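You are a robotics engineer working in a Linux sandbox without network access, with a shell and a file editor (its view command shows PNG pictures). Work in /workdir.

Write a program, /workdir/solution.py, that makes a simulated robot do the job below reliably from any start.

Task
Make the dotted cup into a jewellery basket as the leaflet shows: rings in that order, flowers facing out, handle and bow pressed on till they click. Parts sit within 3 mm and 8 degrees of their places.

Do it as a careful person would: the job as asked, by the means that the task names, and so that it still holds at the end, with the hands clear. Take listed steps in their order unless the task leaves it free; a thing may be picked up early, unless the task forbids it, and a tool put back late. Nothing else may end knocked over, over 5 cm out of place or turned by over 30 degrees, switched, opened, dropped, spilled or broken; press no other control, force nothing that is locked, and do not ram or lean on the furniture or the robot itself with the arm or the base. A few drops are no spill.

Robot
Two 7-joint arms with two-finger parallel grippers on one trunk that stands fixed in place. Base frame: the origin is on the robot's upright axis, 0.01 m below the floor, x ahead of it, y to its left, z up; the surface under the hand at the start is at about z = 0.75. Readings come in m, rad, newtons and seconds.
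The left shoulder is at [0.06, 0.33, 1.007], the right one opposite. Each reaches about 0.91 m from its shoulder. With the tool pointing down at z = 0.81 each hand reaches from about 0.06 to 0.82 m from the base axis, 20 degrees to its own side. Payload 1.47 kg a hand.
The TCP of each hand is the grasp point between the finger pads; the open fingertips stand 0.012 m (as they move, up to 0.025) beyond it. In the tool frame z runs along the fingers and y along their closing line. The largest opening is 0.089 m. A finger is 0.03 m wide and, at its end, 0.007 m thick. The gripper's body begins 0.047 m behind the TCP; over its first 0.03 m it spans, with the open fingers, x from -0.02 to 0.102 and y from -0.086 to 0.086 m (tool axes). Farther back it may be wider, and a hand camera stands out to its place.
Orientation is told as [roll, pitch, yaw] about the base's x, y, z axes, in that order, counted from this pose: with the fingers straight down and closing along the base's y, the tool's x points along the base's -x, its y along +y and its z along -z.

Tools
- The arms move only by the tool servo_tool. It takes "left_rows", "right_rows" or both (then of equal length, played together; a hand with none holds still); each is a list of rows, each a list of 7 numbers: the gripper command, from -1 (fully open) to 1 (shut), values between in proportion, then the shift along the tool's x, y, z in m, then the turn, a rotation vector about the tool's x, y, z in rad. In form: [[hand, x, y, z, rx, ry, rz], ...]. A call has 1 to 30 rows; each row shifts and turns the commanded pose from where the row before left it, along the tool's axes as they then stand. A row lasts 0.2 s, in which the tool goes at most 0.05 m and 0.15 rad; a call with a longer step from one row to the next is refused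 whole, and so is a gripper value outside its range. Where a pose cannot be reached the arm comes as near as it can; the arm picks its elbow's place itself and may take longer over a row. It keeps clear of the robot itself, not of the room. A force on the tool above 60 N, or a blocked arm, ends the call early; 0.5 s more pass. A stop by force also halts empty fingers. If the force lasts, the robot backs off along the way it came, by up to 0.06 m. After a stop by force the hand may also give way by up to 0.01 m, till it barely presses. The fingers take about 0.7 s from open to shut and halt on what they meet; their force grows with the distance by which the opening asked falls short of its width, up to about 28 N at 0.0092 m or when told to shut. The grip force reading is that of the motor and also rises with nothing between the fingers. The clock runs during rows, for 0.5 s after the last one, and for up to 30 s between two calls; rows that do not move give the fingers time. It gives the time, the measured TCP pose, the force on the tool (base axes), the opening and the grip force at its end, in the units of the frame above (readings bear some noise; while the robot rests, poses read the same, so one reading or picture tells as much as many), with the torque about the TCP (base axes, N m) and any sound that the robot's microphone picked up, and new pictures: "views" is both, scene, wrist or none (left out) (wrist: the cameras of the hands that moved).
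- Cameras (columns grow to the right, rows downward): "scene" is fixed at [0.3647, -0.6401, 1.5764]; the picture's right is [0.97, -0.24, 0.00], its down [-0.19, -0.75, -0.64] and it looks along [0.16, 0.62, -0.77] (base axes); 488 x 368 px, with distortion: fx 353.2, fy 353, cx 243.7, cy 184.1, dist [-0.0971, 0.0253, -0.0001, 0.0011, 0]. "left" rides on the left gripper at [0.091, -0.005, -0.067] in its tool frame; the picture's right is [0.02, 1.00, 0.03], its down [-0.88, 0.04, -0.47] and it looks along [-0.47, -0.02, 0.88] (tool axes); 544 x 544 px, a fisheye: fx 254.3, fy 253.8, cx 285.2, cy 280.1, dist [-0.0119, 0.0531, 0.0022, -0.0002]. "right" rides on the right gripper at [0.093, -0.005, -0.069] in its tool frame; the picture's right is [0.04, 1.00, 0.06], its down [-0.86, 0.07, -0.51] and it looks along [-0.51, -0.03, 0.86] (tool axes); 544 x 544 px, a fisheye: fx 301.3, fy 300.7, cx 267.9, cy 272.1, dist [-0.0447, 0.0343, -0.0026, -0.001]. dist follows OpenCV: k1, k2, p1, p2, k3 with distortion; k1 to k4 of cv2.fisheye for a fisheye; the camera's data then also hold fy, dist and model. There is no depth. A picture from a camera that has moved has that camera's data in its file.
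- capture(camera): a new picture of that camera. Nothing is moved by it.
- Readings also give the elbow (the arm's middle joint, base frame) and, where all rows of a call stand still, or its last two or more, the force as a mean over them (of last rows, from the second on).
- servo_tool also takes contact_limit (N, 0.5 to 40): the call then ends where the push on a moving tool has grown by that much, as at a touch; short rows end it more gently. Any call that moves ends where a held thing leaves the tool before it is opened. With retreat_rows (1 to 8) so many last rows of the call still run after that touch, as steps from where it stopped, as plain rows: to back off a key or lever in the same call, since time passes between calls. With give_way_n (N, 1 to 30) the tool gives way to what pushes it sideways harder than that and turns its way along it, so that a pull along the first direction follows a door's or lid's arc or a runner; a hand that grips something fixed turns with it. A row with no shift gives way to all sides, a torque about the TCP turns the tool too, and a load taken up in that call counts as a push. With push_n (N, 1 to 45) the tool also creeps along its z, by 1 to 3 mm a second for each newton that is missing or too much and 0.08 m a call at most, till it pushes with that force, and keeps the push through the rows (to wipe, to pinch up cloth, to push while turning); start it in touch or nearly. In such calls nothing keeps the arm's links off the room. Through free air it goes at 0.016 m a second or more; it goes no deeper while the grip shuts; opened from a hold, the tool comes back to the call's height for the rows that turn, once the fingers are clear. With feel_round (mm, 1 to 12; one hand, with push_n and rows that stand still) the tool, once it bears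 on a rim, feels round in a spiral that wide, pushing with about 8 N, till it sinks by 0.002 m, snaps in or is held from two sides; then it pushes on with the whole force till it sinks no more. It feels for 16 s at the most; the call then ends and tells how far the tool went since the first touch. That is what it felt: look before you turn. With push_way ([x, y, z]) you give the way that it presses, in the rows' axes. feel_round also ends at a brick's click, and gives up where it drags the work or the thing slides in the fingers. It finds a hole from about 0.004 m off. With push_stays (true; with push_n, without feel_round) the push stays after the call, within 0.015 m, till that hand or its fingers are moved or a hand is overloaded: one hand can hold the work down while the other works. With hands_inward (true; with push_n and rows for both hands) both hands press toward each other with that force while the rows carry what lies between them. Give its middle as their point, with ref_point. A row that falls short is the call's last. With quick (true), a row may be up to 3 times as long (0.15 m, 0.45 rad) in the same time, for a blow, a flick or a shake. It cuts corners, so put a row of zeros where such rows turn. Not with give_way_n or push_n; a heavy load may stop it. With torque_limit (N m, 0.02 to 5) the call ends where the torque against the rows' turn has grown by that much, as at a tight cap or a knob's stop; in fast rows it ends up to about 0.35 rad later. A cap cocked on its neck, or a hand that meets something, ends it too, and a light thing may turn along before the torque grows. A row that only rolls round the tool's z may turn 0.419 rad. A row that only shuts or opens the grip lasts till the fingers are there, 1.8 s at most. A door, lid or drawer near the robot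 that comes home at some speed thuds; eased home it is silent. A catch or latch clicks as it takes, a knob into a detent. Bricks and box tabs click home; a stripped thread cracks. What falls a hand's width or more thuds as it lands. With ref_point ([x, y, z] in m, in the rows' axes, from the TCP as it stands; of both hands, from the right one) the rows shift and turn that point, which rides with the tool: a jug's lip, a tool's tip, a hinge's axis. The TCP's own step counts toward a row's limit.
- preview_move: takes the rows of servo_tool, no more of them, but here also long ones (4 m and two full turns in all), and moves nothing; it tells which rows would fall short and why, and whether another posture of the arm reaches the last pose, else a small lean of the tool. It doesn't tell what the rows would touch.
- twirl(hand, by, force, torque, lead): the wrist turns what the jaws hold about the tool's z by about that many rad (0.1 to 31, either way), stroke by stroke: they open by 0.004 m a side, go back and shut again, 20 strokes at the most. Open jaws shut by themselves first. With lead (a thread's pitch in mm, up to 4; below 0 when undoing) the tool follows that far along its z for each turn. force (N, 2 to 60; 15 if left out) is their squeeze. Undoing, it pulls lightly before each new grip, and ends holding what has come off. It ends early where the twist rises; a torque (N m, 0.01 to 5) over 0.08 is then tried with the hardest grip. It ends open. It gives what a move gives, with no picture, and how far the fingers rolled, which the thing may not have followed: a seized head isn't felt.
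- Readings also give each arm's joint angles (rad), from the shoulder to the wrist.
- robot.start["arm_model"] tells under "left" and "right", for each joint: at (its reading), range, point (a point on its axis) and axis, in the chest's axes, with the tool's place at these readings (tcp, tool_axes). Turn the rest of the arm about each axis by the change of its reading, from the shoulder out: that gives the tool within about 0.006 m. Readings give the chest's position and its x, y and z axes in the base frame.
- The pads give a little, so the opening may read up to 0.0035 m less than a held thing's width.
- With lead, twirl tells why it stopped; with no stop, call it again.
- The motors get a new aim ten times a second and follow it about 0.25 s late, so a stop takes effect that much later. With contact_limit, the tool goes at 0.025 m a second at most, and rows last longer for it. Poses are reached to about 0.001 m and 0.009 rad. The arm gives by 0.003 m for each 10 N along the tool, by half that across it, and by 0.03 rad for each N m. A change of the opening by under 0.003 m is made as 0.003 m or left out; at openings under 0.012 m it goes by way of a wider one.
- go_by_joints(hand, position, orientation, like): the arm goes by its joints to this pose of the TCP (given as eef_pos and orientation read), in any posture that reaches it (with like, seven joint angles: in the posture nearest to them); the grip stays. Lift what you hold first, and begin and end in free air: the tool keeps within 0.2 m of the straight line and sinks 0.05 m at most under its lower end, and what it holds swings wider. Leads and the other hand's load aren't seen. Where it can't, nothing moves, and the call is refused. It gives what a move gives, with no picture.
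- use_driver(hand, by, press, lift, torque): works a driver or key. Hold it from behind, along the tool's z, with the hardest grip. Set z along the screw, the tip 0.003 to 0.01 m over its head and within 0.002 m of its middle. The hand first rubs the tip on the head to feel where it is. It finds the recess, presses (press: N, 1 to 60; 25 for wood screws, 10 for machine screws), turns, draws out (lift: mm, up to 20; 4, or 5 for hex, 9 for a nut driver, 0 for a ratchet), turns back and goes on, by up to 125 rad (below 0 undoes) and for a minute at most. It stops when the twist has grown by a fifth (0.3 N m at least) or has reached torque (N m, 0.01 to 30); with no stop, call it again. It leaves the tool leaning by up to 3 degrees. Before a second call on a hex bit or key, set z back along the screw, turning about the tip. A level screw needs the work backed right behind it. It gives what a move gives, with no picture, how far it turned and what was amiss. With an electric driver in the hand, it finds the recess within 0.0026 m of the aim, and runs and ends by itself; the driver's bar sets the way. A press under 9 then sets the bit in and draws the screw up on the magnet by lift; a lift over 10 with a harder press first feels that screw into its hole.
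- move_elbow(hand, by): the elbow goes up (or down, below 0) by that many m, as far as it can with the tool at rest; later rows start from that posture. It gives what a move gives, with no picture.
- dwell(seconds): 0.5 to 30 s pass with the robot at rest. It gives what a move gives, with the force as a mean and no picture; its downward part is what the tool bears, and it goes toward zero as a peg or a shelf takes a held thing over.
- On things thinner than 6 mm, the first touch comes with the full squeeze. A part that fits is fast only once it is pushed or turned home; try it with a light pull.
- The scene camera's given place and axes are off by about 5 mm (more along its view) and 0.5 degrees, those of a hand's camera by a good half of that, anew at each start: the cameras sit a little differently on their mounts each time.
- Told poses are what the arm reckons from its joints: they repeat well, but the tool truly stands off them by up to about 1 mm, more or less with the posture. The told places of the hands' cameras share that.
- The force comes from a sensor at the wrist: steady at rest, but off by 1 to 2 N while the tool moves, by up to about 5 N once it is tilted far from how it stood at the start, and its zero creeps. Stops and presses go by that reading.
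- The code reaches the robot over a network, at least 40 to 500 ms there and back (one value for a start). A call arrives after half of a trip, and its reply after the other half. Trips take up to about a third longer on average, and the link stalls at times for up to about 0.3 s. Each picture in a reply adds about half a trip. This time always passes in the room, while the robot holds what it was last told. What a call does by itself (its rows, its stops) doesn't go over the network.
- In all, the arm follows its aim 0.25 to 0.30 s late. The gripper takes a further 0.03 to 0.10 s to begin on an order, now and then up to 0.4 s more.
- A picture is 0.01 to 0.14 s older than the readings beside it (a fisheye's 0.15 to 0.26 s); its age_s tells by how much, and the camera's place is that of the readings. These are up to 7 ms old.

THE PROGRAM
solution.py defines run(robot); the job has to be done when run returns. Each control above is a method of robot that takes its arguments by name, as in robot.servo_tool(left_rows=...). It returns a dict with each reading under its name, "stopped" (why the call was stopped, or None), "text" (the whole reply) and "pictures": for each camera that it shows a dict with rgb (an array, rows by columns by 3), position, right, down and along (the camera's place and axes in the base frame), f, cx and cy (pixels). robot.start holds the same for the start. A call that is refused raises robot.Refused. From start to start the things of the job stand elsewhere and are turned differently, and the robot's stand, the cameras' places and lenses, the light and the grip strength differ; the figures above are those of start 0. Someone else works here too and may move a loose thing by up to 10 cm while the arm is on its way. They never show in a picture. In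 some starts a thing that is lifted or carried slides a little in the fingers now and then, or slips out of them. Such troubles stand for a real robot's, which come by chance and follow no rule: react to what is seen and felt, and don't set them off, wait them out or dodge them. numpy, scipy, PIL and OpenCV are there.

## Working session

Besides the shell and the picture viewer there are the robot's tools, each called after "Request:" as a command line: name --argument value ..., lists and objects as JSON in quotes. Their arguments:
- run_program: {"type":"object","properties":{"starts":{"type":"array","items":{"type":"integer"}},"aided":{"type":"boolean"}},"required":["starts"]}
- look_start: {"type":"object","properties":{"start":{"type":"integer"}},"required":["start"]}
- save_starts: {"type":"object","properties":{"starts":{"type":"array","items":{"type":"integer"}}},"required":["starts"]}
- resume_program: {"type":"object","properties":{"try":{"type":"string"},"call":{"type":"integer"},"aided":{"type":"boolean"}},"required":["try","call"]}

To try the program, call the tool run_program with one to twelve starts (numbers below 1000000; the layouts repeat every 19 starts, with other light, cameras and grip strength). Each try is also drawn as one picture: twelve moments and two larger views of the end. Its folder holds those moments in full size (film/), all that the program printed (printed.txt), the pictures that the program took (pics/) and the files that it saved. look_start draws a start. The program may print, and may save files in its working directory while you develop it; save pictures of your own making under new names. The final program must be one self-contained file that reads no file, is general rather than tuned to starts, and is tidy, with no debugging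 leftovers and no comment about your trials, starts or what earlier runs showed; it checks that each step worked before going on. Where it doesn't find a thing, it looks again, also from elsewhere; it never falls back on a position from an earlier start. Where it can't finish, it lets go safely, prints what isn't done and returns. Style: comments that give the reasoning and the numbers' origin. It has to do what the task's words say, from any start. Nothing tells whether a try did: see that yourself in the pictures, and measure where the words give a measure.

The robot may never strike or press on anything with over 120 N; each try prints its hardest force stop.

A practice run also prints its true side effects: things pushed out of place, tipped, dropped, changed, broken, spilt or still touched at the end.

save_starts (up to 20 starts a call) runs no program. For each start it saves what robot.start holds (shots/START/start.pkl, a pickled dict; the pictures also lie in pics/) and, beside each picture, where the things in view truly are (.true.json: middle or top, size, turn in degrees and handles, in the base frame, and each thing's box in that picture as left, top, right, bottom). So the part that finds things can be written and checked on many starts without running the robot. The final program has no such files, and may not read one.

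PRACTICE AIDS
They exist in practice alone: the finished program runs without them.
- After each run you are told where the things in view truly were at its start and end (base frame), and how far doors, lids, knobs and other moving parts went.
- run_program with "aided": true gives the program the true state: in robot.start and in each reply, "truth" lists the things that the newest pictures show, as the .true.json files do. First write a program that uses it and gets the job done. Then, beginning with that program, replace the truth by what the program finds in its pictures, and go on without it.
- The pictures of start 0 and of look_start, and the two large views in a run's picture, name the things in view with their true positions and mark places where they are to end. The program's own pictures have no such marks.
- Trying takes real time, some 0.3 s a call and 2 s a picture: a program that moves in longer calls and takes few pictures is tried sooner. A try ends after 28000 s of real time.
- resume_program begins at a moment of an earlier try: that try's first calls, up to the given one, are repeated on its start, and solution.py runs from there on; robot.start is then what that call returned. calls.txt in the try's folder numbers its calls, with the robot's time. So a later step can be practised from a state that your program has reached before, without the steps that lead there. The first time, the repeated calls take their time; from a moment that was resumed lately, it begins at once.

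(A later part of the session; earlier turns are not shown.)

```bash
cd /workdir && cat src/60_bench.py src/70_handling.py
```

```text
# ---------------------------------------------------------------- what stands where

class Bench:
    """The robot, and what it knows of the things before it."""

    def __init__(self, robot):
        self.robot, self.readings, self.settled, self.heard = robot, robot.start, True, ''
        self.table, self.size = 0.75, 1.0  # till the cup has been measured
        self.things, self.heaps = {}, []   # what stands on the table
        self.seated = {}                   # what is in the basket, with its pose in the cup's frame
        self.misses, self.surveys = [], 0  # where a close look did not find what the survey had
        self.arms = self.left, self.right = Arm(self, 'left'), Arm(self, 'right')

    def call(self, control, **arguments):
        try:
            self.readings = getattr(self.robot, control)(**arguments)
        except self.robot.Refused as refusal:
            raise Setback(f'{control} was refused: {refusal}') from None
        self.settled = control == 'dwell'
        self.heard += self.readings['text']
        return self.readings

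    def settle(self):
        if not self.settled:
            self.call('dwell', seconds=0.5)

    @property
    def cup(self):
        return self.things[CUP]

    def in_basket(self, name, pose):
        return Body(SHAPES[name], self.cup.pose @ pose, self.size, name)

    def standing(self, *but):
        bodies = [*self.things.values()] + [self.in_basket(*part) for part in self.seated.items() if CUP in self.things]
        return [body for body in bodies if body.name not in but] + self.heaps

    def around(self, body, within=0.06):
        return [other for other in self.standing(body.name)
                if other.distance(body.middle[None])[0] < body.radius + within]

    def nearer_arm(self, body):
        return min(self.arms, key=lambda arm: np.linalg.norm(body.middle - arm.shoulder) + bool(arm.held))

    def under(self, body):
        return np.r_[body.middle[:2], self.table]

    def survey(self):
        """Looks the table over, each time from other places, and finds what is not where it was."""
        offset = carry(turn(Z * 2.4 * self.surveys), (0.04, 0, 0.01)) * bool(self.surveys)
        self.surveys += 1
        for arm in self.arms:
            arm.park()
        views = [view for arm in self.arms for view in arm.tour(offset)]
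        ahead = [view for view in views if view.pose[2, 2] > -0.9]
        held = [arm.held.name for arm in self.arms if arm.held]
        wanted = [name for name in (LEAFLET, CUP, *BOARDS, POST, HANDLE, *RINGS, BOW, YELLOW_PEG, WHITE_PEG)
                  if name not in [*self.seated, *held] and not self.still_there(name, views)]
        for k, name in enumerate(wanted):
            known = self.standing(*wanted[k:], *self.seated if name == CUP else ())
            if name == LEAFLET:
                body = find_leaflet(ahead, self.table)
                self.table = body.pose[2, 3] if body.match > 0.7 and CUP not in self.things else self.table
            elif name == CUP:
                body = self.right_way_round(find_cup(views, self.table, known))
                if CUP not in self.things:
                    self.table, self.size = body.pose[2, 3], body.size
            elif name in BOARDS:
                body = find_board(views, name, Chart(views, self.table, known), self.size)
            else:
                body = self.likeliest(name, views, known)
            if body and body.match > 0.3:
                self.things[name] = body
            elif name != CUP:
                self.things.pop(name, None)
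        self.heaps = Chart(views, self.table, self.standing()[:-len(self.heaps) or None]).heaps()

    def still_there(self, name, views):
        body = self.things.get(name)
        if body is None or name == LEAFLET:
            return body is not None and body.match > 0.7
        trial = body.at(body.pose)
        return body.match > 0 and weigh(nearest(views, body.middle), trial, leeway(MM, DEG), self.around(body)) > 0.45

    def right_way_round(self, cup):
        """The cup looks the same after half a turn: its y stays on the side where it was, at first the far one."""
        far = self.cup.pose[:3, 1] if CUP in self.things else X
        if cup.pose[:3, 1] @ far < 0:
            cup.pose = cup.pose @ turn(Z * np.pi)
        return cup

    def likeliest(self, name, views, known):
        chart = Chart(views, self.table, known)
        spots, heaps = chart.spots(SHAPES[name].radius, 12 if name == POST else 6), chart.heaps()
        board, holders = (RING_BOARD, STUDS) if name in RINGS else (TRIM_BOARD, [BLOCK] * (name == HANDLE))
        if board in self.things:
            spots = [self.things[board].outward(np.r_[at, 0] * MM) for at in holders] + spots

        def credit(body):
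            doubts = [heap.distance(body.middle[None])[0] < 0.01 for heap in heaps]
            doubts += [what == name and np.linalg.norm(where - body.middle) < 0.015 for what, where in self.misses]
            doubts += [4 * (np.linalg.norm(other.middle - body.middle) < 0.012) for other in known if other.name not in BOARDS]
            return body.match - 0.25 * sum(doubts)

        found = []
        for spot in spots:
            found.append(find_part(views, name, spot, self.size, known))
            if credit(found[-1]) > 0.7:
                break
        return max(found, key=credit, default=None)

    def inspect(self, name):
        """Looks at a part closely from three sides, to tell for sure how it lies."""
        if name not in self.things or not self.things[name].match:
            self.survey()
        if name not in self.things:
            raise Setback(f'the {name} is nowhere to be seen')
        body = self.things[name]
        views = self.nearer_arm(body).close_ups(body, (0, 10), (-50, 42), (50, 42))
        for board in self.around(body, 0.02):
            if board.name in BOARDS:
                fit(views, {board: leeway((2 * MM, 2 * MM, MM), (0, 0, DEG))}, self.around(board, 0), 0.5 * MM)
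        if name == CUP:
            found = seek(views, [body.at(body.pose @ turn(Z * k * DEG)) for k in range(-84, 91, 6)], 0.012, [0],
                         leeway(2 * MM, (0, 0, 4 * DEG)), self.around(body))
        else:
            found = find_part(views, name, self.under(body), self.size, self.standing(name))
        if found.match < 0.5:
            self.misses.append((name, body.middle))
            body.match = 0
            raise Setback(f'the {name} is not where it was')
        self.things[name] = found
        return views

    def gauge(self):
        """Close-ups of the cup from all round settle both cameras' mounts, the size and the table's height."""
        cups = []
        if not self.cup.match:
            self.survey()
        for arm in self.arms:
            cup = self.cup.at(self.cup.pose)
            views = arm.close_ups(cup, (0, 50), (90, 45), (180, 40), (-90, 45), (0, 0))
            play = leeway(3 * MM, (0, 0, 4 * DEG), 0.01)
            weigh(views, cup, play, reaches=(8, 6, 4, 3, 2))
            if min(weigh([view], cup.at(cup.pose), leeway(2 * MM, 0)) for view in views) < 0.45:
                self.cup.match = 0
                raise Setback('the cup is not where it was')
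            cup.match = arm.fit_mount(views + arm.finger_views, {cup: play}, leeway(3 * MM, DEG))
            cups.append(cup)
        self.size, place = np.mean([cup.size for cup in cups]), np.mean([cup.pose[:3, 3] for cup in cups], 0)
        self.things[CUP], self.table = cup, place[2]
        cup.pose = rigid(cup.pose[:3, :3], place)
        for name, body in self.things.items():
            body.size = self.size if name != LEAFLET else 1

    def read_leaflet(self):
        if LEAFLET not in self.things or self.things[LEAFLET].match < 0.7:
            self.survey()
        leaflet, views = self.things[LEAFLET], []
        for pair in (ICONS[:2], ICONS[2:]):
            target = Body(SHAPES[CUP], shift(leaflet.outward(carry(SHEET, np.mean(pair, 0)) * MM)), 0.01, LEAFLET)
            arm, front = self.nearer_arm(target), -leaflet.pose[:3, 1]
            arm.other.park()
            arm.look_at(target, [front + Z * up for up in (0.6, 1, 0.3)], (0.17, 0.22, 0.3))
            views.append(arm.view())
        if weigh(views, leaflet, leeway(4 * MM, DEG), reaches=(8, 6, 4, 3, 2, 1)) < 0.5:
            raise Setback('the leaflet is not where it was')
        leaflet.match = 1
        return read_ring_order(views, leaflet)

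    def tell_rings_apart(self):
        """From straight above they all just glare, so their sides are compared."""
        samples = []
        for name in RINGS:
            views, ring = self.inspect(name), self.things[name]
            sides = ring.outward(ring.shape.skin[np.abs(ring.shape.skin[:, 1, 2]) < 0.5, 0])
            samples.append([(view, sides[view.clear(sides, ring, self.around(ring))]) for view in views[-2:]])
        for ring, name in zip([self.things[name] for name in RINGS], name_rings(samples)):
            self.things[name], ring.name = ring, name


# ---------------------------------------------------------------- taking hold and letting go

def rim_pinch(angle):
    """Flat fingers on the curved wall stand 5 mm apart; the wall leans out by 5.4 degrees."""
    spoke = turn(Z * angle * DEG)
    return carry(spoke, (36, 0, CUP_HEIGHT - 6)), carry(spoke @ turn(Y * 5.4 * DEG), X), 4.9, 8


# Where each thing may be pinched, the best way first: the point between the pads, the closing line,
# the width there, and how far the fingertips should reach past the point (mm).
PINCHES = {CUP: [rim_pinch(side * (90 + off)) for off in (0, 20, -20, 40, -40) for side in (-1, 1)],
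           POST: [((0, 0, 34), Y, 2 * POST_RADIUS, 7)],
           **dict.fromkeys(RINGS, [((0, 0, RING_HEIGHT / 2), Y, 2 * RING_RADIUS, 1.8)]),
           **dict.fromkeys(PEGS, [((0, 0, 26.5), X, 7.7, 4), ((0, 0, PEG_LENGTH / 2), Z, PEG_LENGTH, 5)]),
           HANDLE: [((0, 0, 86.5), Y, 2 * ROD_RADIUS, 10)] + [((x, 0, 49), X, 7, 4) for x in (-35, 35)],
           BOW: [((0, 0, 14.5), X, 45.8, 5), ((0, 0, 15), Y, 10.4, 5), ((0, 0, 10.9), Z, 22, 4)]}
HOVER = 0.04  # the hand comes and goes straight, from this high
Grip = collections.namedtuple('Grip', 'cost grasp width')
Plan = collections.namedtuple('Plan', 'arm grip start gape goal')


def above(pose, by):
    return shift(Z * by) @ pose


def descent(tool, height):
    return [above(tool, by) for by in np.linspace(height, 0, 7)]


def spun(pose, step=15):
    return [pose @ turn(Z * angle * DEG) for angle in range(0, 360, step)]


def grips(body, goal):
    """All ways to pinch the body as it lies: deep in the fingers and with the hand upright first."""
    down, offers = -body.pose[2, :3], []
    for rank, (point, closing, width, depth) in enumerate(PINCHES[body.name]):
        if abs(closing @ down) > 0.35:
            continue
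        width *= MM * body.size
        for tilt, side, less, aside in itertools.product(
                (0, 12, -12, 24, -24, 35, -35, 45, -45, 55, -55), (1, -1), range(4), (0, 4, -4, 7, -7, 9, -9, 11, -11)):
            x = np.cross(side * closing, down)
            grasp = frame(np.cross(x, side * closing), x, np.multiply(point, MM * body.size))
            grasp = grasp @ turn(Y * tilt * DEG) @ shift([aside * MM, 0, (depth - less) * MM - fingertip(width)])
            leans = np.arccos(np.clip([grasp[:3, 2] @ down, -(goal @ grasp)[2, 2]], -1, 1))
            if leans.max() < 66 * DEG:
                offers.append(Grip(0.1 * rank + leans @ leans + 0.4 * less + (aside / 12) ** 2, grasp, width))
    return sorted(offers, key=lambda grip: grip.cost)


def stance(arm, grip, poses, things, gapes, hover=HOVER):
    """The handiest of the poses at which the arm can have the body in this grip and open its fingers.

    Gives that pose and the first of the gapes (how much wider than the body) that has room, or None.
    """
    offers = []
    for pose in poses:
        tool = pose @ grip.grasp
        offers += [(arm.strain(q), pose, tool, q) for q in arm.postures(above(tool, hover), 0.18)]
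    offers.sort(key=lambda offer: offer[0])
    for gape, room in itertools.product(gapes, (2.5 * MM, MM)[len(poses) < 3:]):
        for _, pose, tool, joints in offers:
            way = descent(tool, hover)
            if (arm.hand_room(tool, things, grip.width, False) > room
                    and all(arm.hand_room(stop, things, grip.width + gape, False) > room for stop in way[::-1])
                    and arm.arm_room(joints, things) > 0.005 and arm.follows(joints, way)):
                return pose, gape
    return None


def plan(bench, body, goals, hover=HOVER):
    """An arm and a grip with which the body gets from where it lies to one of the goals, or None."""
    round_ = RESTS[body.name][0][1] == 0 and body.pose[2, 2] > 0.9
    starts, things = spun(body.pose) if round_ else [body.pose], bench.standing(body.name)
    arms = [arm for arm in bench.arms if np.linalg.norm((body.middle - arm.shoulder)[:2]) < 0.9]
    offers = [(grip.cost + 3 * np.linalg.norm(body.middle - arm.shoulder), grip, arm)
              for grip in grips(body, goals[0]) for arm in arms]
    for _, grip, arm in sorted(offers, key=lambda offer: offer[0]):
        hand = arm.hand(body.pose @ grip.grasp, grip.width + 3 * MM)
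        if hand.bottom > body.bottom - 8 * MM * round_ and clearance(hand, body) > 0.7 * MM:
            start = stance(arm, grip, starts, things, (10 * MM, 6 * MM, 3.5 * MM))
            end = start and stance(arm, grip, goals, things, (4 * MM,), hover)
            if end:
                return Plan(arm, grip, *start, end[0])
    return None


def take(body, way):
    """Picks the body up. The hand looks twice more on the way down: someone may have moved it."""
    arm, grip, bench = way.arm, way.grip, way.arm.bench
    body.pose = way.start
    arm.go(above(body.pose @ grip.grasp, HOVER), descent(body.pose @ grip.grasp, HOVER))
    for height, gape, step in ((0.014, 0.03, 4 * MM), (0, way.gape, MM)):
        if height:
            arm.jaws(grip.width + way.gape)
        play = leeway((1.5 * MM, 1.5 * MM, 0.3 * MM), (0, 0, DEG))
        if weigh([arm.view()], body, play, bench.around(body), (6, 4, 3, 2, 1, 1)) < 0.35:
            body.match = 0
            raise Setback(f'the {body.name} is not where it was')
        tool = body.pose @ grip.grasp
        arm.line(above(tool, arm.aim[2, 3] - tool[2, 3]))
        if arm.line(above(tool, height), step, contact_limit=3) > 1.5 * MM:
            raise Setback(f'the fingers met something on the way to the {body.name}')
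    arm.jaws(0)
    if abs(arm.opening - grip.width) > 3 * MM:
        arm.jaws(grip.width + way.gape)
        raise Setback(f'the fingers did not close on the {body.name} as they should')
    arm.held, arm.grasp, arm.width = bench.things.pop(body.name), inverse(body.pose) @ arm.tool, arm.opening
    arm.line(above(arm.aim, 0.016), 4 * MM)
    arm.rise(HOVER - 0.016)
    sight_load(arm, [arm.view()])


def sight_load(arm, views):
    """Finds how the body sits between the fingers now; it may have slid or turned on the pads."""
    body, = arm.load()
    pivot = arm.tool @ shift(Z * (fingertip(arm.opening) - 5 * MM))
    play, others = leeway((2 * MM, 0.5 * MM, 2 * MM), (2 * DEG, 5 * DEG, 2 * DEG), axes=pivot), arm.bench.around(body)
    guesses = [body.at(pivot @ turn(Y * angle) @ inverse(pivot) @ body.pose)
               for angle in np.arange(-0.6, 0.6, 1.5 * MM / body.radius)]
    slid = seek(views, guesses, 7 * MM, np.linspace(-7, 7, 11) * MM, play, others, keep=4)
    body = slid if slid.match > weigh(views, body, play, others) + 0.04 else body
    arm.grasp = inverse(body.pose) @ arm.tool
    return body


def bring(arm, pose, hover):
    """Carries the body to above this pose, high enough to clear the basket even if that is moved."""
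    bench = arm.bench
    top = max(body.outward(body.shape.corners)[:, 2].max() for body in bench.standing()
              if body.name in (CUP, *BOARDS, *bench.seated))
    lift = top + 0.012 - arm.load()[0].bottom
    if lift > 0 and arm.follows(arm.joints, descent(arm.tool, lift)[::-1]):
        arm.rise(lift)
    arm.go(above(pose @ arm.grasp, hover), descent(pose @ arm.grasp, hover))


def let_go(arm):
    """Opens the fingers as far as there is room and draws the hand straight up."""
    body, = arm.load()
    things, arm.held = arm.bench.standing(), None
    gapes = [gape for gape in (10 * MM, 7 * MM) if all(
        arm.hand_room(stop, things, arm.opening + gape) > 2 * MM for stop in descent(arm.tool, HOVER))]
    arm.jaws(arm.opening + max(gapes, default=4 * MM))
    arm.line(above(arm.aim, 0.016), 4 * MM)
    arm.rise(HOVER)
    return body


def set_down(arm, pose):
    bench = arm.bench
    bring(arm, pose, HOVER)
    sight_load(arm, [arm.view()])
    short = arm.line(above(pose @ arm.grasp, 5 * MM), 4 * MM, contact_limit=3)
    if short < 5 * MM:
        arm.line(above(pose @ arm.grasp, -4 * MM), 0.7 * MM, contact_limit=2)
    body = let_go(arm)
    body.match, bench.things[body.name] = 1, body
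```

```bash
cd /workdir && cat src/80_job.py dev/spy.py dev/e7.py dev/build.sh dev/calls.py dev/see.py
```

```text
# ---------------------------------------------------------------- the job

WORK_SPOT = np.array([0.38, 0.0])  # both hands reach it from all sides
SOCKET_DEPTH = 22


def free_spot(bench, name, wish, room):
    """The place on the bare table near the wished one that has about this much room around it."""
    spots = np.mgrid[0.3:0.5:0.01, -0.4:0.4:0.02, :1].reshape(3, -1).T + Z * bench.table
    gaps = np.min([body.distance(spots + Z * 2 * MM) + (0.04 if body.name in BOARDS else 0)
                   for body in bench.standing(name)], 0)
    return spots[np.argmin(np.linalg.norm(spots[:, :2] - wish, axis=1) + 3 * np.maximum(room - gaps, 0))]


def fetch_cup(bench):
    bench.inspect(CUP)
    spot = shift(free_spot(bench, CUP, WORK_SPOT, 0.13))
    for yaw in (0, 20, -20, 45, -45):
        way = plan(bench, bench.cup, [spot @ turn(Z * (yaw - 90) * DEG)])
        if way:
            take(bench.cup, way)
            set_down(way.arm, way.goal)
            bench.cup.pose = frame(Z, bench.cup.pose[:3, 0], bench.under(bench.cup))
            return
    raise Setback('no hand can bring the cup nearer')


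def seat(bench, name):
    """What the part goes on, its pose there, and from where it enters (in the host's frame)."""
    mm = MM * bench.size
    if name == POST:
        return CUP, shift(Z * CUP_FLOOR * mm), np.array([0, 7, CUP_HEIGHT]) * mm
    if name in RINGS:
        level = max(DISC_HEIGHT + RING_HEIGHT * sum(ring in bench.seated for ring in RINGS), 14)
        return POST, shift(Z * level * mm), Z * (POST_HEIGHT + 2 - level) * mm
    if name in PEGS:
        side = turn(Z * np.pi * (name == WHITE_PEG))
        pose = side @ shift(np.array([0, 37.2, CUP_HEIGHT - PEG_SLOT]) * mm) @ turn(-X * 4 * DEG)
        return CUP, pose, carry(side, [0, 1.3, PEG_SLOT + 2]) * mm
    if name == HANDLE:
        return CUP, shift(Z * (CUP_HEIGHT - SOCKET_DEPTH) * mm), Z * (SOCKET_DEPTH + 2) * mm
    return HANDLE, shift(Z * (HANDLE_HEIGHT - 5.6) * mm), Z * 10 * mm


def lay_ready(bench, body, goals, hover):
    """Puts a part that lies awkwardly down again, nearer and turned so that it can be taken right."""
    spot = free_spot(bench, body.name, (0.4, 0.2 * bench.nearer_arm(body).side), 0.12)
    lies = [RESTS[body.name][body.name == HANDLE][0], -body.pose[2, :3] * (body.name != HANDLE)]
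    offers = []
    for staged in resting(body.name, spot, body.size)[::3]:
        if any(-staged.pose[2, :3] @ down > 0.95 for down in lies):
            onward = plan(bench, staged, goals, hover)
            way = onward and plan(bench, body, [staged.pose])
            if way:
                offers.append((2 * onward.grip.cost + way.grip.cost, way))
    if not offers:
        raise Setback(f'no hand can take the {body.name} as it lies')
    way = min(offers, key=lambda offer: offer[0])[1]
    take(body, way)
    set_down(way.arm, way.goal)


def host_body(bench, name):
    return bench.cup if name == CUP else bench.in_basket(name, bench.seated[name])


def align(arm, host_name, pose):
    """Holds the part at this pose on its host, correcting till both hands' cameras see it there."""
    bench = arm.bench
    for _ in range(4):
        views = [arm.view(), arm.other.view()]
        host, cup = host_body(bench, host_name), bench.cup
        loose = {host: leeway(MM, 1.5 * DEG), cup: leeway((1.5 * MM, 1.5 * MM, 0.5 * MM), (0, 0, DEG))}
        if fit(views, loose, bench.standing(host_name, CUP) + arm.load(), 0.5 * MM)[:-1].min() < 0.3:
            cup.match = 0
            raise Setback('the cup is not where it was')
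        if host_name != CUP:
            bench.seated[host_name] = inverse(cup.pose) @ host.pose
        part = sight_load(arm, views)
        fit(views, {part: leeway(MM, 2 * DEG), **loose}, bench.standing(host_name, CUP), 0.5 * MM, reaches=(2, 1, 1))
        arm.grasp = inverse(part.pose) @ arm.tool
        goal = host.pose @ pose
        if RESTS[part.name][0][1] == 0:
            goal = frame(goal[:3, 2], part.pose[:3, 0], goal[:3, 3])
        distance, angle = apart(part.pose, goal)
        NOTE('align', part.name, part.match, (goal - part.pose)[:3, 3] / MM, rotvec(goal @ inverse(part.pose)) / DEG)
        arm.line(goal @ inverse(part.pose) @ arm.aim, 3 * MM, contact_limit=4)
        if distance < 0.5 * MM and angle < 1.5 * DEG:
            break
    return host


def install(bench, name):
    for _ in range(3):
        bench.inspect(name)
        host_name, pose, entry = seat(bench, name)
        body, host, hover = bench.things[name], host_body(bench, host_name), entry[2] + 0.02
        goals = spun(host.pose @ pose, 360 if name in PEGS else 180 if name in (HANDLE, BOW) else 15)
        way = plan(bench, body, goals, hover)
        if way:
            break
        lay_ready(bench, body, goals, hover)
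    else:
        raise Setback(f'no hand can put the {name} in its place')
    arm, pose = way.arm, inverse(host.pose) @ way.goal
    take(body, way)
    bring(arm, way.goal, hover)
    across = bench.cup.pose[:3, 0] * np.sign(bench.cup.pose[1, 0] * arm.other.side)
    sides = [carry(turn(Z * angle * DEG), across) + Z * (0.9 if host_name == POST else 0.5) for angle in (0, 20, -20, 40, -40, 70, -70)]
    arm.other.open_up()
    arm.other.look_at(Body(body.shape, host.pose @ shift(entry) @ pose, 0.1), sides, (0.15, 0.18, 0.22),
                      [arm.hand(stop) for stop in descent(way.goal @ arm.grasp, hover)[::3]])
    host = align(arm, host_name, shift(entry + Z * 2 * MM) @ pose)
    down = -host.pose[:3, :3] @ (entry + Z * 2 * MM)
    home = shift(down) @ arm.aim
    EXPERIMENT(bench, arm, name, home)
    part = let_go(arm)
    bench.seated[name] = inverse(bench.cup.pose) @ part.pose
    arm.open_up()
    views = [arm.view(), arm.other.view()]
    part = seek(views, [part], 3 * MM, np.arange(-12, 4) * MM, leeway(MM, 3 * DEG), bench.standing(name))
    fit(views, {part: leeway(MM, 2 * DEG), bench.cup: leeway(MM, (0, 0, DEG))}, bench.standing(name, CUP), 0.5 * MM)
    bench.seated[name] = inverse(bench.cup.pose) @ part.pose
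    NOTE('seated', name, part.match, bench.seated[name][:3, 3] / MM / bench.size, rotvec(inverse(host.pose @ pose) @ part.pose) / DEG)


def clear_hands(bench):
    """After a setback: the hands go up, and what they hold goes back on the table."""
    for arm in sorted(bench.arms, key=lambda arm: bool(arm.held)):
        if arm.hand_room(arm.tool, bench.standing()) < 0.02:
            arm.line(above(arm.aim, 0.06), 4 * MM, contact_limit=10)
        if arm.held and arm.opening < min(arm.width - 2 * MM, 0.5 * arm.width):
            arm.held = None
        if arm.held:
            body, = arm.load()
            pose = arm.held.pose
            spot = free_spot(bench, body.name, (0.4, 0.2 * arm.side), 0.12)
            set_down(arm, shift(spot - np.r_[arm.held.middle[:2], arm.held.bottom]) @ pose)
        arm.park()


def persist(bench, step, *arguments):
    for attempt in range(3):
        try:
            if attempt:
                clear_hands(bench)
            return step(bench, *arguments)
        except Setback as setback:
            print(f'setback: {setback}')
    raise Setback('gave up')


# ======== development only: records what the program saw
import pickle, time, traceback, sys
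NOTES = []
def NOTE(*a):
    NOTES.append('%d: ' % Spy.me.n + ' '.join(str(np.round(x, 2)) if isinstance(x, (float, np.ndarray, np.floating)) else str(x) for x in a))
class Spy:
    def __init__(self, robot):
        self._r = robot; self.start = robot.start; self.Refused = robot.Refused; Spy.me = self; self.bench = None
        self.log = []; self.calls = []; self.truth = {}; self.state = robot.start; self.note(robot.start); self.tag = ''; self.n = 0; self.beliefs = []
    def note(self, rep):
        for t in rep.get('truth') or []:
            if isinstance(t, dict): self.truth[t['name']] = t
    def believe(self):
        b = self.bench
        if b:
            try: self.beliefs.append((self.n, {x.name: (x.pose, x.size, x.match) for x in b.standing() + b.left.load() + b.right.load() if x.name}, b.table))
            except KeyError: pass
    def __getattr__(self, name):
        def call(**kw):
            self.believe(); self.n += 1
            f = sys._getframe(1); st = []
            while f and f.f_code.co_name != 'run': st.append(f.f_code.co_name); f = f.f_back
            where = '/'.join(x for x in st[::-1] if x[0] != '<' and x not in ('call', 'view'))
            rep = getattr(self._r, name)(**kw); self.note(rep)
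            if name == 'capture':
                pic = dict(rep['pictures'][kw['camera']]); pic['rgb'] = None
                self.log.append(dict(tag=self.tag, where=where, n=self.n, hand=kw['camera'], pic=pic, state={k: v for k, v in self.state.items() if k not in ('pictures', 'truth')}, truth=dict(self.truth)))
            else:
                self.state = rep; self.calls.append((self.n, self.tag, where, name, kw, {k: v for k, v in rep.items() if k not in ('pictures', 'truth')}))
            return rep
        return call
    def dump(self, **extra):
        self.believe(); open('notes.txt', 'w').write('\n'.join(NOTES) + '\n')
        pickle.dump(dict(log=self.log, calls=self.calls, beliefs=self.beliefs, **extra), open('log.pkl', 'wb'))
def EXPERIMENT(bench, arm, name, home):
    f0 = arm.reading('force'); way = unit((home - arm.aim)[:3, 3])
    def say(what): NOTE(what, name, 'left', (home - arm.tool)[:3, 3] @ way / MM, 'F', arm.reading('force') - f0, 'w', arm.opening / MM, bench.readings['stopped'], [l for l in bench.readings['text'].split('\n') if 'sound' in l.lower() or 'click' in l.lower()])
    over = 0 if name in RINGS else 10 * MM
    arm.line(shift(way * over) @ home, MM, contact_limit=3); say('touch')
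    if name in (*PEGS, HANDLE, BOW):
        for k in range(30):
            if k % 4 == 0: arm.other.view()
            arm.line(shift(way * MM) @ arm.aim, 0.5 * MM); bench.settle(); say('push')
            if abs(arm.reading('force') - f0)[2] > (12 if name in PEGS else 30): break
def run(robot):
    spy = Spy(robot); b = spy.bench = Bench(spy)
    try:
        spy.tag = 'survey'; b.survey(); NOTE({n[:6]: round(x.match, 2) for n, x in b.things.items()}, len(b.heaps))
        spy.tag = 'leaflet'; order = b.read_leaflet(); NOTE(order)
        spy.tag = CUP; persist(b, fetch_cup); persist(b, Bench.gauge); NOTE(b.size, b.table / MM)
        for name in (POST, RINGS[0], WHITE_PEG, HANDLE, BOW):
            spy.tag = name; persist(b, install, name)
        for a in b.arms: a.park()
    except Exception:
        traceback.print_exc()
    print(spy.state['time'], spy.n, time.process_time())
    spy.dump(fix={a.name: a.fix for a in b.arms})
#!/bin/bash
cd /workdir; cat src/[0-9]*.py "$@" > solution.py; python3 -m py_compile solution.py && wc -l solution.py
# usage: calls.py RUN:START from to [j]
exec(open('/workdir/dev/lib.py').read())
L=runlog(sys.argv[1]); a,b=int(sys.argv[2]),int(sys.argv[3]); J=len(sys.argv)>4
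f=lambda v,k=1,d=0:' '.join('%.*f'%(d,x*k) for x in v)
rows=[(e['n'],'%d   pic %s %s'%(e['n'],e['hand'],e['where'].split('/')[-1])) for e in L['log'] if a<=e['n']<=b]
for n,tag,where,name,kw,r in L['calls']:
    if a<=n<=b and name!='dwell':
        h=kw.get('hand') or ('left' if 'left_rows' in kw else 'right'); T=toolpose(r,h)
        o='%d %s %s p[%s] z[%s] F[%s] w%.1f %s'%(n,'/'.join(where.split('/')[-4:]).replace('persist/','').replace('go_by_joints','J'),h[0],f(T[:3,3],1000,1),f(T[:3,2],1,1),f(r[h+'_force'],1,1),r[h+'_gripper_width']*1000,r['stopped'] or '')
        if J and name=='go_by_joints': o+=' like[%s] got[%s] off %.1f'%(f(kw['like'],1,2),f(r[h+'_joint angles'],1,2),np.linalg.norm(T[:3,3]-kw['position'])*1000)
        o+=' '.join(l for l in r['text'].split('\n') if any(w in l for w in('sound','click','reach','thud','microphone')))
        rows.append((n,o))
print('\n'.join(o for _,o in sorted(rows)))
# usage: see.py RUN:START name n1,n2,.. [px] [pad] [raw]   (n or n@m: belief at call m)
exec(open('/workdir/dev/lib.py').read())
L=runlog(sys.argv[1]); px=int(sys.argv[4]) if len(sys.argv)>4 else 320; pad=int(sys.argv[5]) if len(sys.argv)>5 else 30; ims=[]
for x in sys.argv[3].split(','):
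    n,m=(x.split('@')*2)[:2]; e=[e for e in L['log'] if e['n']==int(n)][0]; v=runview(L,e); B=belief(L,int(m))
    c=[b for k,b in B.items() if k.startswith(sys.argv[2])]
    near=[b for b in B.values() if c and b not in c and b.distance(c[0].middle[None])[0]<0.06]
    ims.append(overlay(v,c+near,centre=c,px=px,pad=pad,label=n+' '+e['hand'],draw=len(sys.argv)<7) if c else cv2.resize(v.raw,(px,px),interpolation=cv2.INTER_AREA))
tile(ims,'/workdir/tmp/a.png',min(len(ims),1600//px))
```

```bash
cd /workdir && cat src/30_vision.py src/40_finding.py
```

```text
# ---------------------------------------------------------------- pictures

def blur(image, by):
    return cv2.GaussianBlur(image, (0, 0), by)


class View:
    """A picture of a hand camera (a fisheye), with the camera's pose and the picture's edges."""

    def __init__(self, picture, fix=np.eye(4), screens=()):
        told = frame(picture['along'], picture['right'], picture['position'])
        self.pose, self.screens = told @ fix, list(screens)
        self.focal = np.array([picture['f'], picture['fy']])
        self.centre = np.array([picture['cx'], picture['cy']])
        self.lens = np.r_[np.asarray(picture['dist'])[::-1], 1]
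        self.raw = np.ascontiguousarray(picture['rgb'], np.uint8)
        self.rgb = blur(self.raw.astype(np.float32), 0.6)

    @property
    def eye(self):
        return self.pose[:3, 3]

    def slopes(self):
        """The colours' slopes to the right and downward, and the level they are set against."""
        return (cv2.Scharr(self.rgb, cv2.CV_32F, 1, 0) / 32, cv2.Scharr(self.rgb, cv2.CV_32F, 0, 1) / 32,
                blur(self.rgb, 3) + 30)

    def grain(self):
        """Which way the edges run, as cosine and sine of twice the angle; near 0 where none is."""
        right, down = (slope / self.slopes[2] for slope in self.slopes[:2])
        uu, vv, uv = (right ** 2).sum(2), (down ** 2).sum(2), (right * down).sum(2)
        norm = cv2.dilate(uu + vv, np.ones((5, 5))) + 0.03 ** 2
        return blur(np.dstack([(uu - vv) / norm, 2 * uv / norm]), 0.8)

    def bustle(self):
        """How strongly edges cross nearby: high on small things, low on wood grain and long edges."""
        right, down = (slope / self.slopes[2] for slope in self.slopes[:2])
        uu, vv, uv = (blur(a.sum(2), 3) for a in (right ** 2, down ** 2, right * down))
        weaker = (uu + vv - np.hypot(uu - vv, 2 * uv)) / 2
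        return np.sqrt(np.maximum(weaker - np.median(weaker), 0))

    def tinge(self, colour, pixels):
        return np.log(self.sample(self.rgb, pixels) + 12) @ TINGES[colour]

    def project(self, points):
        q = carry(inverse(self.pose), points)
        across = np.hypot(q[..., 0], q[..., 1]) + 1e-12
        angle = np.minimum(np.arctan2(across, q[..., 2]), 1.5)
        stretch = angle * np.polyval(self.lens, angle ** 2) / across
        return q[..., :2] * stretch[..., None] * self.focal + self.centre

    def rays(self, pixels):
        flat = (np.asarray(pixels, float) - self.centre) / self.focal
        angles = np.linspace(0, 1.5, 300)
        angle = np.interp(np.linalg.norm(flat, axis=-1, keepdims=True),
                          angles * np.polyval(self.lens, angles ** 2), angles)
        return np.concatenate([unit(flat) * np.sin(angle), np.cos(angle)], -1) @ self.pose[:3, :3].T

    def inside(self, pixels, rim=4):
        """Within the frame and within the lens's circle, whose radius is 0.59 of the frame."""
        side = self.raw.shape[0]
        off = np.abs(pixels - side / 2)
        return (off.max(-1) < side / 2 - rim) & (np.linalg.norm(off, axis=-1) < 0.56 * side - rim)

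    @staticmethod
    def sample(image, pixels):
        grid = np.asarray(pixels, np.float32)
        out = grid if not grid.size else cv2.remap(image, grid.reshape(len(grid), -1, 2), None, cv2.INTER_LINEAR)
        return out.reshape(grid.shape[:-1] + image.shape[2:])

    def clear(self, points, body, others):
        """Which of the body's points can be seen."""
        seen = self.inside(self.project(points))
        for other in dict.fromkeys([body, *others, *self.screens]):
            margin = -0.15 * MM if other is body else 0.3 * MM
            seen[seen] = ~other.hides(points[seen], self.eye, margin)
        return seen

    def unexplained(self, bodies):
        """A mask of the picture without the hands and these bodies."""
        mask = self.inside(np.indices(self.raw.shape[:2]).T).astype(np.float32, 'C')
        for body in [*bodies, *self.screens]:
            for piece in body.shape.pieces:
                corners = body.outward(piece.corners)
                if piece.colour != 'board' and ((corners - self.eye) @ self.pose[:3, 2]).max() > 0.02:
                    cv2.fillConvexPoly(mask, cv2.convexHull(self.project(corners).astype(np.int32)), 0)
        return cv2.erode(mask, np.ones((7, 7)))

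    def outline(self, body, others=()):
        """The body's visible edges: points, pixels, outward normals, lengths in pixels, tinges."""
        edges = body.shape.edges
        facing = np.einsum('nkd,nd->nk', edges[:, 2:4], body.inward(self.eye) - edges[:, 0]) > 0
        rim = facing[:, 0] != facing[:, 1]
        keep = np.nonzero(rim | (facing[:, 0] & body.shape.sharp))[0]
        keep = keep[self.clear(body.outward(edges[keep, 0]), body, others)]
        edges, rim = edges[keep], rim[keep]
        points = body.outward(edges[:, 0])
        pixels = self.project(points)
        along = self.project(body.outward(edges[:, 0] + edges[:, 1])) - pixels
        out = self.project(body.outward(edges[:, 0] + edges[:, 4] * 0.1 * MM)) - pixels
        normals = unit(along)[:, ::-1] * (1, -1)
        normals *= np.sign((normals * out).sum(1, keepdims=True))
        # A crease between two faces in view often shows faintly or not at all: it counts half.
        lengths = np.linalg.norm(along, axis=1) * np.where(rim, 1, 0.5)
        return points, pixels, normals, lengths, edges[:, 5] * rim[:, None]

    def nearest_edges(self, pixels, normals, tinges, reach):
        """How far along each normal the likeliest edge of the picture lies, and how clear it is."""
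        steps = np.arange(-np.ceil(2 * reach) - 1, np.ceil(2 * reach) + 1.1, 0.5)
        line = pixels[:, None] + steps[:, None] * normals[:, None]
        level = self.sample(self.slopes[2], pixels)[:, None]
        right, down = (self.sample(slope, line) / level for slope in self.slopes[:2])
        u, v = normals.T[..., None, None]
        across, along = right * u + down * v, right * v - down * u
        slope = np.sqrt(np.maximum((across ** 2).sum(2) - 2 * (along ** 2).sum(2), 0))
        before, at, after = slope[:, :-4], slope[:, 2:-2], slope[:, 4:]
        peak = (at >= slope[:, 1:-3]) & (at > slope[:, 3:-1]) & (at > before) & (at > after)
        wrong_way = (across[:, 2:-2] * tinges[:, None]).sum(2) > 0
        clearness = peak * at ** 2 / (at ** 2 + 0.03 ** 2) * np.where(wrong_way, 0.1, 1)
        best = (clearness * at ** 0.3 * np.exp(-0.5 * (steps[2:-2] / reach) ** 2)).argmax(1)
        before, at, after, clearness = (a[np.arange(len(best)), best]
                                        for a in (before, at, after, clearness))
        bend = np.maximum(2 * at - before - after, 1e-6)
        return steps[best + 2] + np.clip((after - before) / (2 * bend), -0.5, 0.5), clearness


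def fit(views, loose, fixed=(), slack=0.3 * MM, mount=None, reaches=(4, 3, 2, 1.5, 1, 1)):
    """Moves bodies till their edges lie on those of the pictures; gives each one's matched share.

    loose maps each body to the ways in which it may be off (see leeway). Each picture may have
    been taken about slack away from its told place, as the arm stands off its readings. With
    mount, a leeway in the camera's axes, the camera is moved on its bracket as well, and the
    hand's own fingers serve as landmarks.
    """
    bodies = list(loose)
    ways = list(loose.values()) + [leeway(slack, 0)] * len(views)
    ways.append(leeway(0, 0) if mount is None else mount)
    ends = np.cumsum([0] + [way.shape[1] for way in ways])
    # Each way as a map from all the unknowns, which are in units of their expected spread.
    ways = [np.pad(way, ((0, 0), (a, ends[-1] - b))) for way, a, b in zip(ways, ends, ends[1:])]
    body_ways, view_ways, mount_way = dict(zip(bodies, ways)), ways[len(bodies):-1], ways[-1]
    total, shares = np.zeros(ends[-1]), np.zeros(len(bodies) + 1)
    for reach in reaches:
        found = []
        for view, view_way in zip(views, view_ways):
            for number, body in enumerate(bodies + ([] if mount is None else view.screens[:1])):
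                points, pixels, normals, length, tinges = view.outline(body, bodies + list(fixed))
                if not len(points):
                    continue
                moved = view.project(points[:, None] + 1e-5 * np.eye(3)) - pixels[:, None]
                pull = np.einsum('nkd,nd->nk', moved, normals) / 1e-5
                axes, arm = view.pose[:3, :3], points - body.middle
                rows = -pull @ view_way[:3]
                rows -= np.c_[pull @ axes, np.cross(points - view.eye, pull) @ axes] @ mount_way[:6]
                if body in loose:
                    rows += np.c_[pull, np.cross(arm, pull), (arm * pull).sum(1)] @ body_ways[body]
                found.append((rows, *view.nearest_edges(pixels, normals, tinges, reach), length,
                              np.full(len(rows), number)))
        if not found:
            break
        rows, gaps, clearness, lengths, owners = (np.concatenate(a) for a in zip(*found))
        step = np.zeros(len(total))
        for _ in range(4):
            # Each 8 px of edge is taken as one reading good to half a pixel; strays fade out.
            trust = clearness * lengths / 2 * (reach / (reach ** 2 + (gaps - rows @ step) ** 2)) ** 2
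            step = np.linalg.solve((rows.T * trust) @ rows + np.eye(len(total)),
                                   rows.T @ (trust * gaps) - total)
        total += step
        for body, way in body_ways.items():
            by, middle = way @ step, body.middle
            body.pose, body.size = turn(by[3:6]) @ body.pose, body.size * (1 + by[6])
            body.pose = shift(middle + by[:3] - body.middle) @ body.pose
        by = mount_way @ step
        for view, way in zip(views, view_ways):
            view.pose = shift(way[:3] @ step) @ view.pose @ shift(by[:3]) @ turn(by[3:6])
        matched = clearness * lengths * np.exp(-0.5 * (gaps - rows @ step) ** 2)
        shares = (np.bincount(owners, matched, len(shares))
                  / (np.bincount(owners, lengths, len(shares)) + 5))
    for view, way in zip(views, view_ways):
        view.off = way[:3] @ total
        view.pose = shift(-view.off) @ view.pose
    return shares


def leeway(place, angle, size=0.0, axes=np.eye(4)):
    """How far a body may be off along and about the given axes, and in size: one column each."""
    ways = np.diag(np.r_[np.broadcast_to(place, 3), np.broadcast_to(angle, 3), size])
    ways[:3], ways[3:6] = axes[:3, :3] @ ways[:3], axes[:3, :3] @ ways[3:6]
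    return ways[:, ways.any(0)]


# ---------------------------------------------------------------- finding things in pictures

# How each thing may rest: which way is down in its own axes, and after how many degrees of turn
# about the vertical it looks the same again (0: it is round).
RESTS = {CUP: [(-Z, 180)], POST: [(-Z, 0), (X + 0.53 * Z, 360)], HANDLE: [(-Z, 180), (Y, 360)],
         BOW: [(Y, 360), (-Z, 180), (Z, 180), (X, 360)], **dict.fromkeys(RINGS, [(-Z, 0)]),
         **dict.fromkeys(PEGS, [(down, 360) for down in (Y, -Z, -Y, Z, X - Y, -X - Y)])}
COLOURS = {POST: 'blue', HANDLE: 'red', BOW: 'white', WHITE_PEG: 'white', YELLOW_PEG: 'yellow'}
CELL = 3 * MM
GROUND = np.dstack(np.mgrid[0.21:1:CELL, -0.85:0.7:CELL, :1])  # the table top, as far as the arms reach


def resting(name, spot, size):
    """The thing in all its resting poses, turned in steps that move its far end by 4 mm."""
    shape, bodies = SHAPES[name], []
    for down, period in RESTS[name]:
        lie = inverse(frame(-down, X if abs(down[0]) < 0.9 else Z))
        for yaw in np.linspace(0, period * DEG, int(period * DEG * shape.radius / (4 * MM)) + 1, False):
            body = Body(shape, turn(Z * yaw) @ lie, size, name)
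            bodies.append(body.at(shift(spot - np.r_[body.middle[:2], body.bottom]) @ body.pose))
    return bodies


def colour_contrast(views, body, others):
    """How well the body's coloured parts stand out in that colour from all around: -1 to 1."""
    colour, contrasts = COLOURS[body.name], []
    points = body.outward(body.shape.skin[body.shape.colours == colour, 0])
    for view in views:
        own = view.project(points[view.clear(points, body, others)])
        if len(own) > 10:
            gap = 1 + 1.5 * MM * view.focal[0] / np.linalg.norm(body.middle - view.eye)
            around = (own[:, None] + circle(2 * gap, 0, count=6)[:, :2]).reshape(-1, 2)
            around = around[cKDTree(own).query(around)[0] > gap]
            on, off = view.tinge(colour, own), view.tinge(colour, around)
            contrasts.append(np.tanh((on[:, None] - off) / 0.2).mean())
    return np.mean(contrasts) if contrasts else 0


def weigh(views, body, play, others=(), reaches=(3, 2, 1.5, 1, 1)):
    """Fits the body and notes its match: the share of its edges seen, less if its colour is off."""
    body.match = fit(views, {body: play}, others, 0.5 * MM, reaches=reaches)[0]
    if body.name in COLOURS:
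        body.match -= 0.5 * max(0.5 - colour_contrast(views, body, others), 0)
    return body.match


def seek(views, guesses, span, rises, play, others=(), keep=14):
    """The best fit among the guesses, each slid by up to span and raised by each of the rises."""
    pixel = min(np.linalg.norm(guesses[0].middle - view.eye) / view.focal[0] for view in views)
    steps = np.linspace(-span, span, int(span / pixel) + 1)
    offsets = np.array(list(itertools.product(steps, steps, rises, [1])), np.float32)
    ranked = []
    for guess in guesses:
        score, length = np.zeros(len(offsets)), 20
        for view in views:
            points, pixels, normals, lengths, _ = view.outline(guess)
            if len(points):
                moves = (view.project(points + MM * np.eye(3)[:, None]) - pixels) / MM
                slid = offsets @ np.vstack([moves, pixels[None]]).reshape(4, -1).astype(np.float32)
                grain = view.sample(view.grain, slid.reshape(len(offsets), -1, 2))
                u, v = normals.T
                wanted = np.c_[u * u - v * v, 2 * u * v] * lengths[:, None]
                score += grain.reshape(len(offsets), -1) @ wanted.ravel().astype(np.float32)
                length += lengths.sum()
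        slid = guess.at(shift(offsets[score.argmax(), :3]) @ guess.pose)
        ranked.append((-score.max() / length ** 0.7, slid))
    best = [body for _, body in sorted(ranked, key=lambda pair: pair[0])[:keep]]
    return max(best, key=lambda body: weigh(views, body, play, others))


def nearest(views, point, count=3):
    """The nearest views that show this point."""
    showing = [view for view in views if view.inside(view.project(point), 25)
               and not any(hand.hides(point[None], view.eye, 3 * MM) for hand in view.screens)]
    return sorted(showing or views, key=lambda view: np.linalg.norm(view.eye - point))[:count]


class Chart:
    """Where on the table the views show something besides the known bodies."""

    def __init__(self, views, table, known):
        self.ground, total, weights = GROUND + Z * table, 0, 0.1
        points = self.ground + Z * 12 * MM
        for view in views:
            pixels = view.project(points)
            weight = (0.3 / np.maximum(np.linalg.norm(points - view.eye, axis=2), 0.25)) ** 4
            weight *= view.sample(view.unexplained(known), pixels)
            total, weights = total + weight * view.sample(view.bustle, pixels), weights + weight
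        self.cells = (total / weights).astype(np.float32)

    def spots(self, radius, count):
        """The likeliest places for a thing of this radius."""
        cells = blur(self.cells, radius / 2.5 / CELL) - blur(self.cells, (radius + 0.02) / CELL)
        tops = (cells == cv2.dilate(cells, np.ones((5, 5)))) & (cells > 0.004)
        return list(self.ground[tops][np.argsort(-cells[tops])[:count]])

    def poses(self, marks, count=12):
        """The likeliest poses for a thing that shows at these places in its own frame."""
        poses = [shift(spot) @ turn(Z * yaw * DEG) @ shift(-mark) for spot in self.spots(0.012, 25)
                 for mark in marks for yaw in range(0, 360, 3)]
        places = np.array([carry(pose, [*marks, (0, 0, 0)]) for pose in poses])
        cells = View.sample(blur(self.cells, 2), (places[:, :-1] - GROUND[0, 0])[..., 1::-1] / CELL)
        scores, best = np.sqrt(np.minimum(cells, 0.06)).sum(1) + 0.5 * cells.sum(1), []
        for _ in range(count):
            best.append(poses[scores.argmax()])
            scores[np.abs(places - places[scores.argmax()]).max((1, 2)) < 0.03] = 0
        return best

    def heaps(self):
        """Whatever else is large, as blocks 0.1 m high to keep clear of."""
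        solid = cv2.morphologyEx(np.uint8(blur(self.cells, 3) > 0.015), cv2.MORPH_OPEN, np.ones((19, 19)))
        outlines = cv2.findContours(solid, cv2.RETR_EXTERNAL, cv2.CHAIN_APPROX_SIMPLE)[0]
        feet = [self.ground[line[:, 0, 1], line[:, 0, 0]] / MM for line in outlines]
        return [Body(Shape([Piece(np.vstack([foot, foot + Z * 100]))], gap=0.02), np.eye(4)) for foot in feet]


def find_leaflet(views, table):
    """Tries the sheet all over the table: just inside its edge it is whiter than just outside."""
    shape = SHAPES[LEAFLET]
    edge = shape.edges[::8, 0]
    inward = unit(edge.mean(0) - edge) * 0.018
    places, offers = GROUND[150::5, 60:-40:5].reshape(-1, 3) + Z * table, []
    for yaw in np.arange(-134, -45, 4) * DEG:
        sides = [carry(turn(Z * yaw), edge + way) + places[:, None] for way in (inward, -inward)]
        scores = 0
        for view in views:
            inner, outer = (view.project(points) for points in sides)
            step = view.tinge('paper', inner) - view.tinge('paper', outer)
            scores = scores + (np.clip(step, -0.4, 0.4) * view.inside(inner) * view.inside(outer)).sum(1)
        offers.append((-scores.max(), yaw, places[scores.argmax()]))
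    guesses = [Body(shape, shift(place) @ turn(Z * yaw), 1, LEAFLET) for _, yaw, place in sorted(offers)[:5]]
    play = leeway(0.02, (0, 0, 4 * DEG))
    return max(guesses, key=lambda body: weigh(views, body, play, reaches=(9, 7, 5, 4, 3, 2, 1, 1)))


def name_rings(samples):
    """Names four rings from the (view, points) that show each, by comparing them with one another."""
    red, yellow = ([np.concatenate([view.tinge(colour, view.project(points)) for view, points in ring])
                    for ring in samples] for colour in ('red', 'yellow'))
    traits = np.array([(y.mean(), np.percentile(r, 95), -np.percentile(r, 5)) for r, y in zip(red, yellow)])
    # The columns: golden, has red spots, has blue spots. The red stones are set in gold.
    likeness = traits @ np.array([(0.3, 0, 0), (-0.3, 0, 0), (0.3, 1, 0), (-0.3, 0, 1)]).T
    best = max(itertools.permutations(range(4)), key=lambda order: likeness[range(4), order].sum())
    return [RINGS[k] for k in best]


def read_ring_order(views, leaflet):
    patch = np.array([(7 * np.sin(a), 0, up - 3.5 * np.cos(a))  # the ring's front, with the stones
                      for a in np.linspace(-1.3, 1.3, 21) for up in (-2, -1, 0)])
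    icons = [leaflet.outward(carry(SHEET, patch + at) * MM) for at in ICONS]
    return name_rings([[(view, icon) for view in nearest(views, icon[0], 2)] for icon in icons])


def find_cup(views, table, known):
    """The first thing found, with its size and the table's height still open."""
    play, cups = leeway(4 * MM, (0, 0, 4 * DEG), 0.03), []
    for spot in Chart(views, table, known).spots(0.05, 5):
        near = nearest(views, spot, 4)
        sizes = [resting(CUP, spot, size)[0] for size in (0.92, 0.98, 1.04, 1.1)]
        cup = seek(near, sizes, 0.02, np.linspace(-9, 9, 7) * MM, play)
        cups.append(seek(near, resting(CUP, cup.pose[:3, 3], cup.size), 0, [0], play, keep=6))
    return max(cups, key=lambda cup: cup.match)


def find_board(views, name, chart, size):
    marks = STUDS if name == RING_BOARD else FINS + [np.add(BLOCK, (end, 0)) for end in (-35, 35)]
    play, boards = leeway((5 * MM, 5 * MM, 0), (0, 0, 3 * DEG)), []
    for pose in chart.poses(np.pad(marks, ((0, 0), (0, 1))) * MM * size):
        guesses = [Body(SHAPES[name], pose @ turn(Z * k * DEG), size, name) for k in (-4, -2, 0, 2, 4)]
        boards.append(seek(nearest(views, pose[:3, 3]), guesses, 0.012, [0], play, keep=1))
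    return max(boards, key=lambda board: board.match)


def find_part(views, name, spot, size, known):
    """The part's best fit near this spot: on the table, on a board or its edge, or in its holder."""
    rises = np.array([0, 2.5, BOARD_HEIGHT] + [STUD_HEIGHT] * (name in RINGS) + [8] * (name == HANDLE))
    play = leeway((2 * MM, 2 * MM, MM), (3 * DEG, 3 * DEG, 8 * DEG))
    others = [body for body in known if body.distance(spot[None])[0] < 0.08]
    span = 6 * MM + 0.3 * SHAPES[name].radius
    return seek(nearest(views, spot), resting(name, spot, size), span, rises * MM * size, play, others)
```

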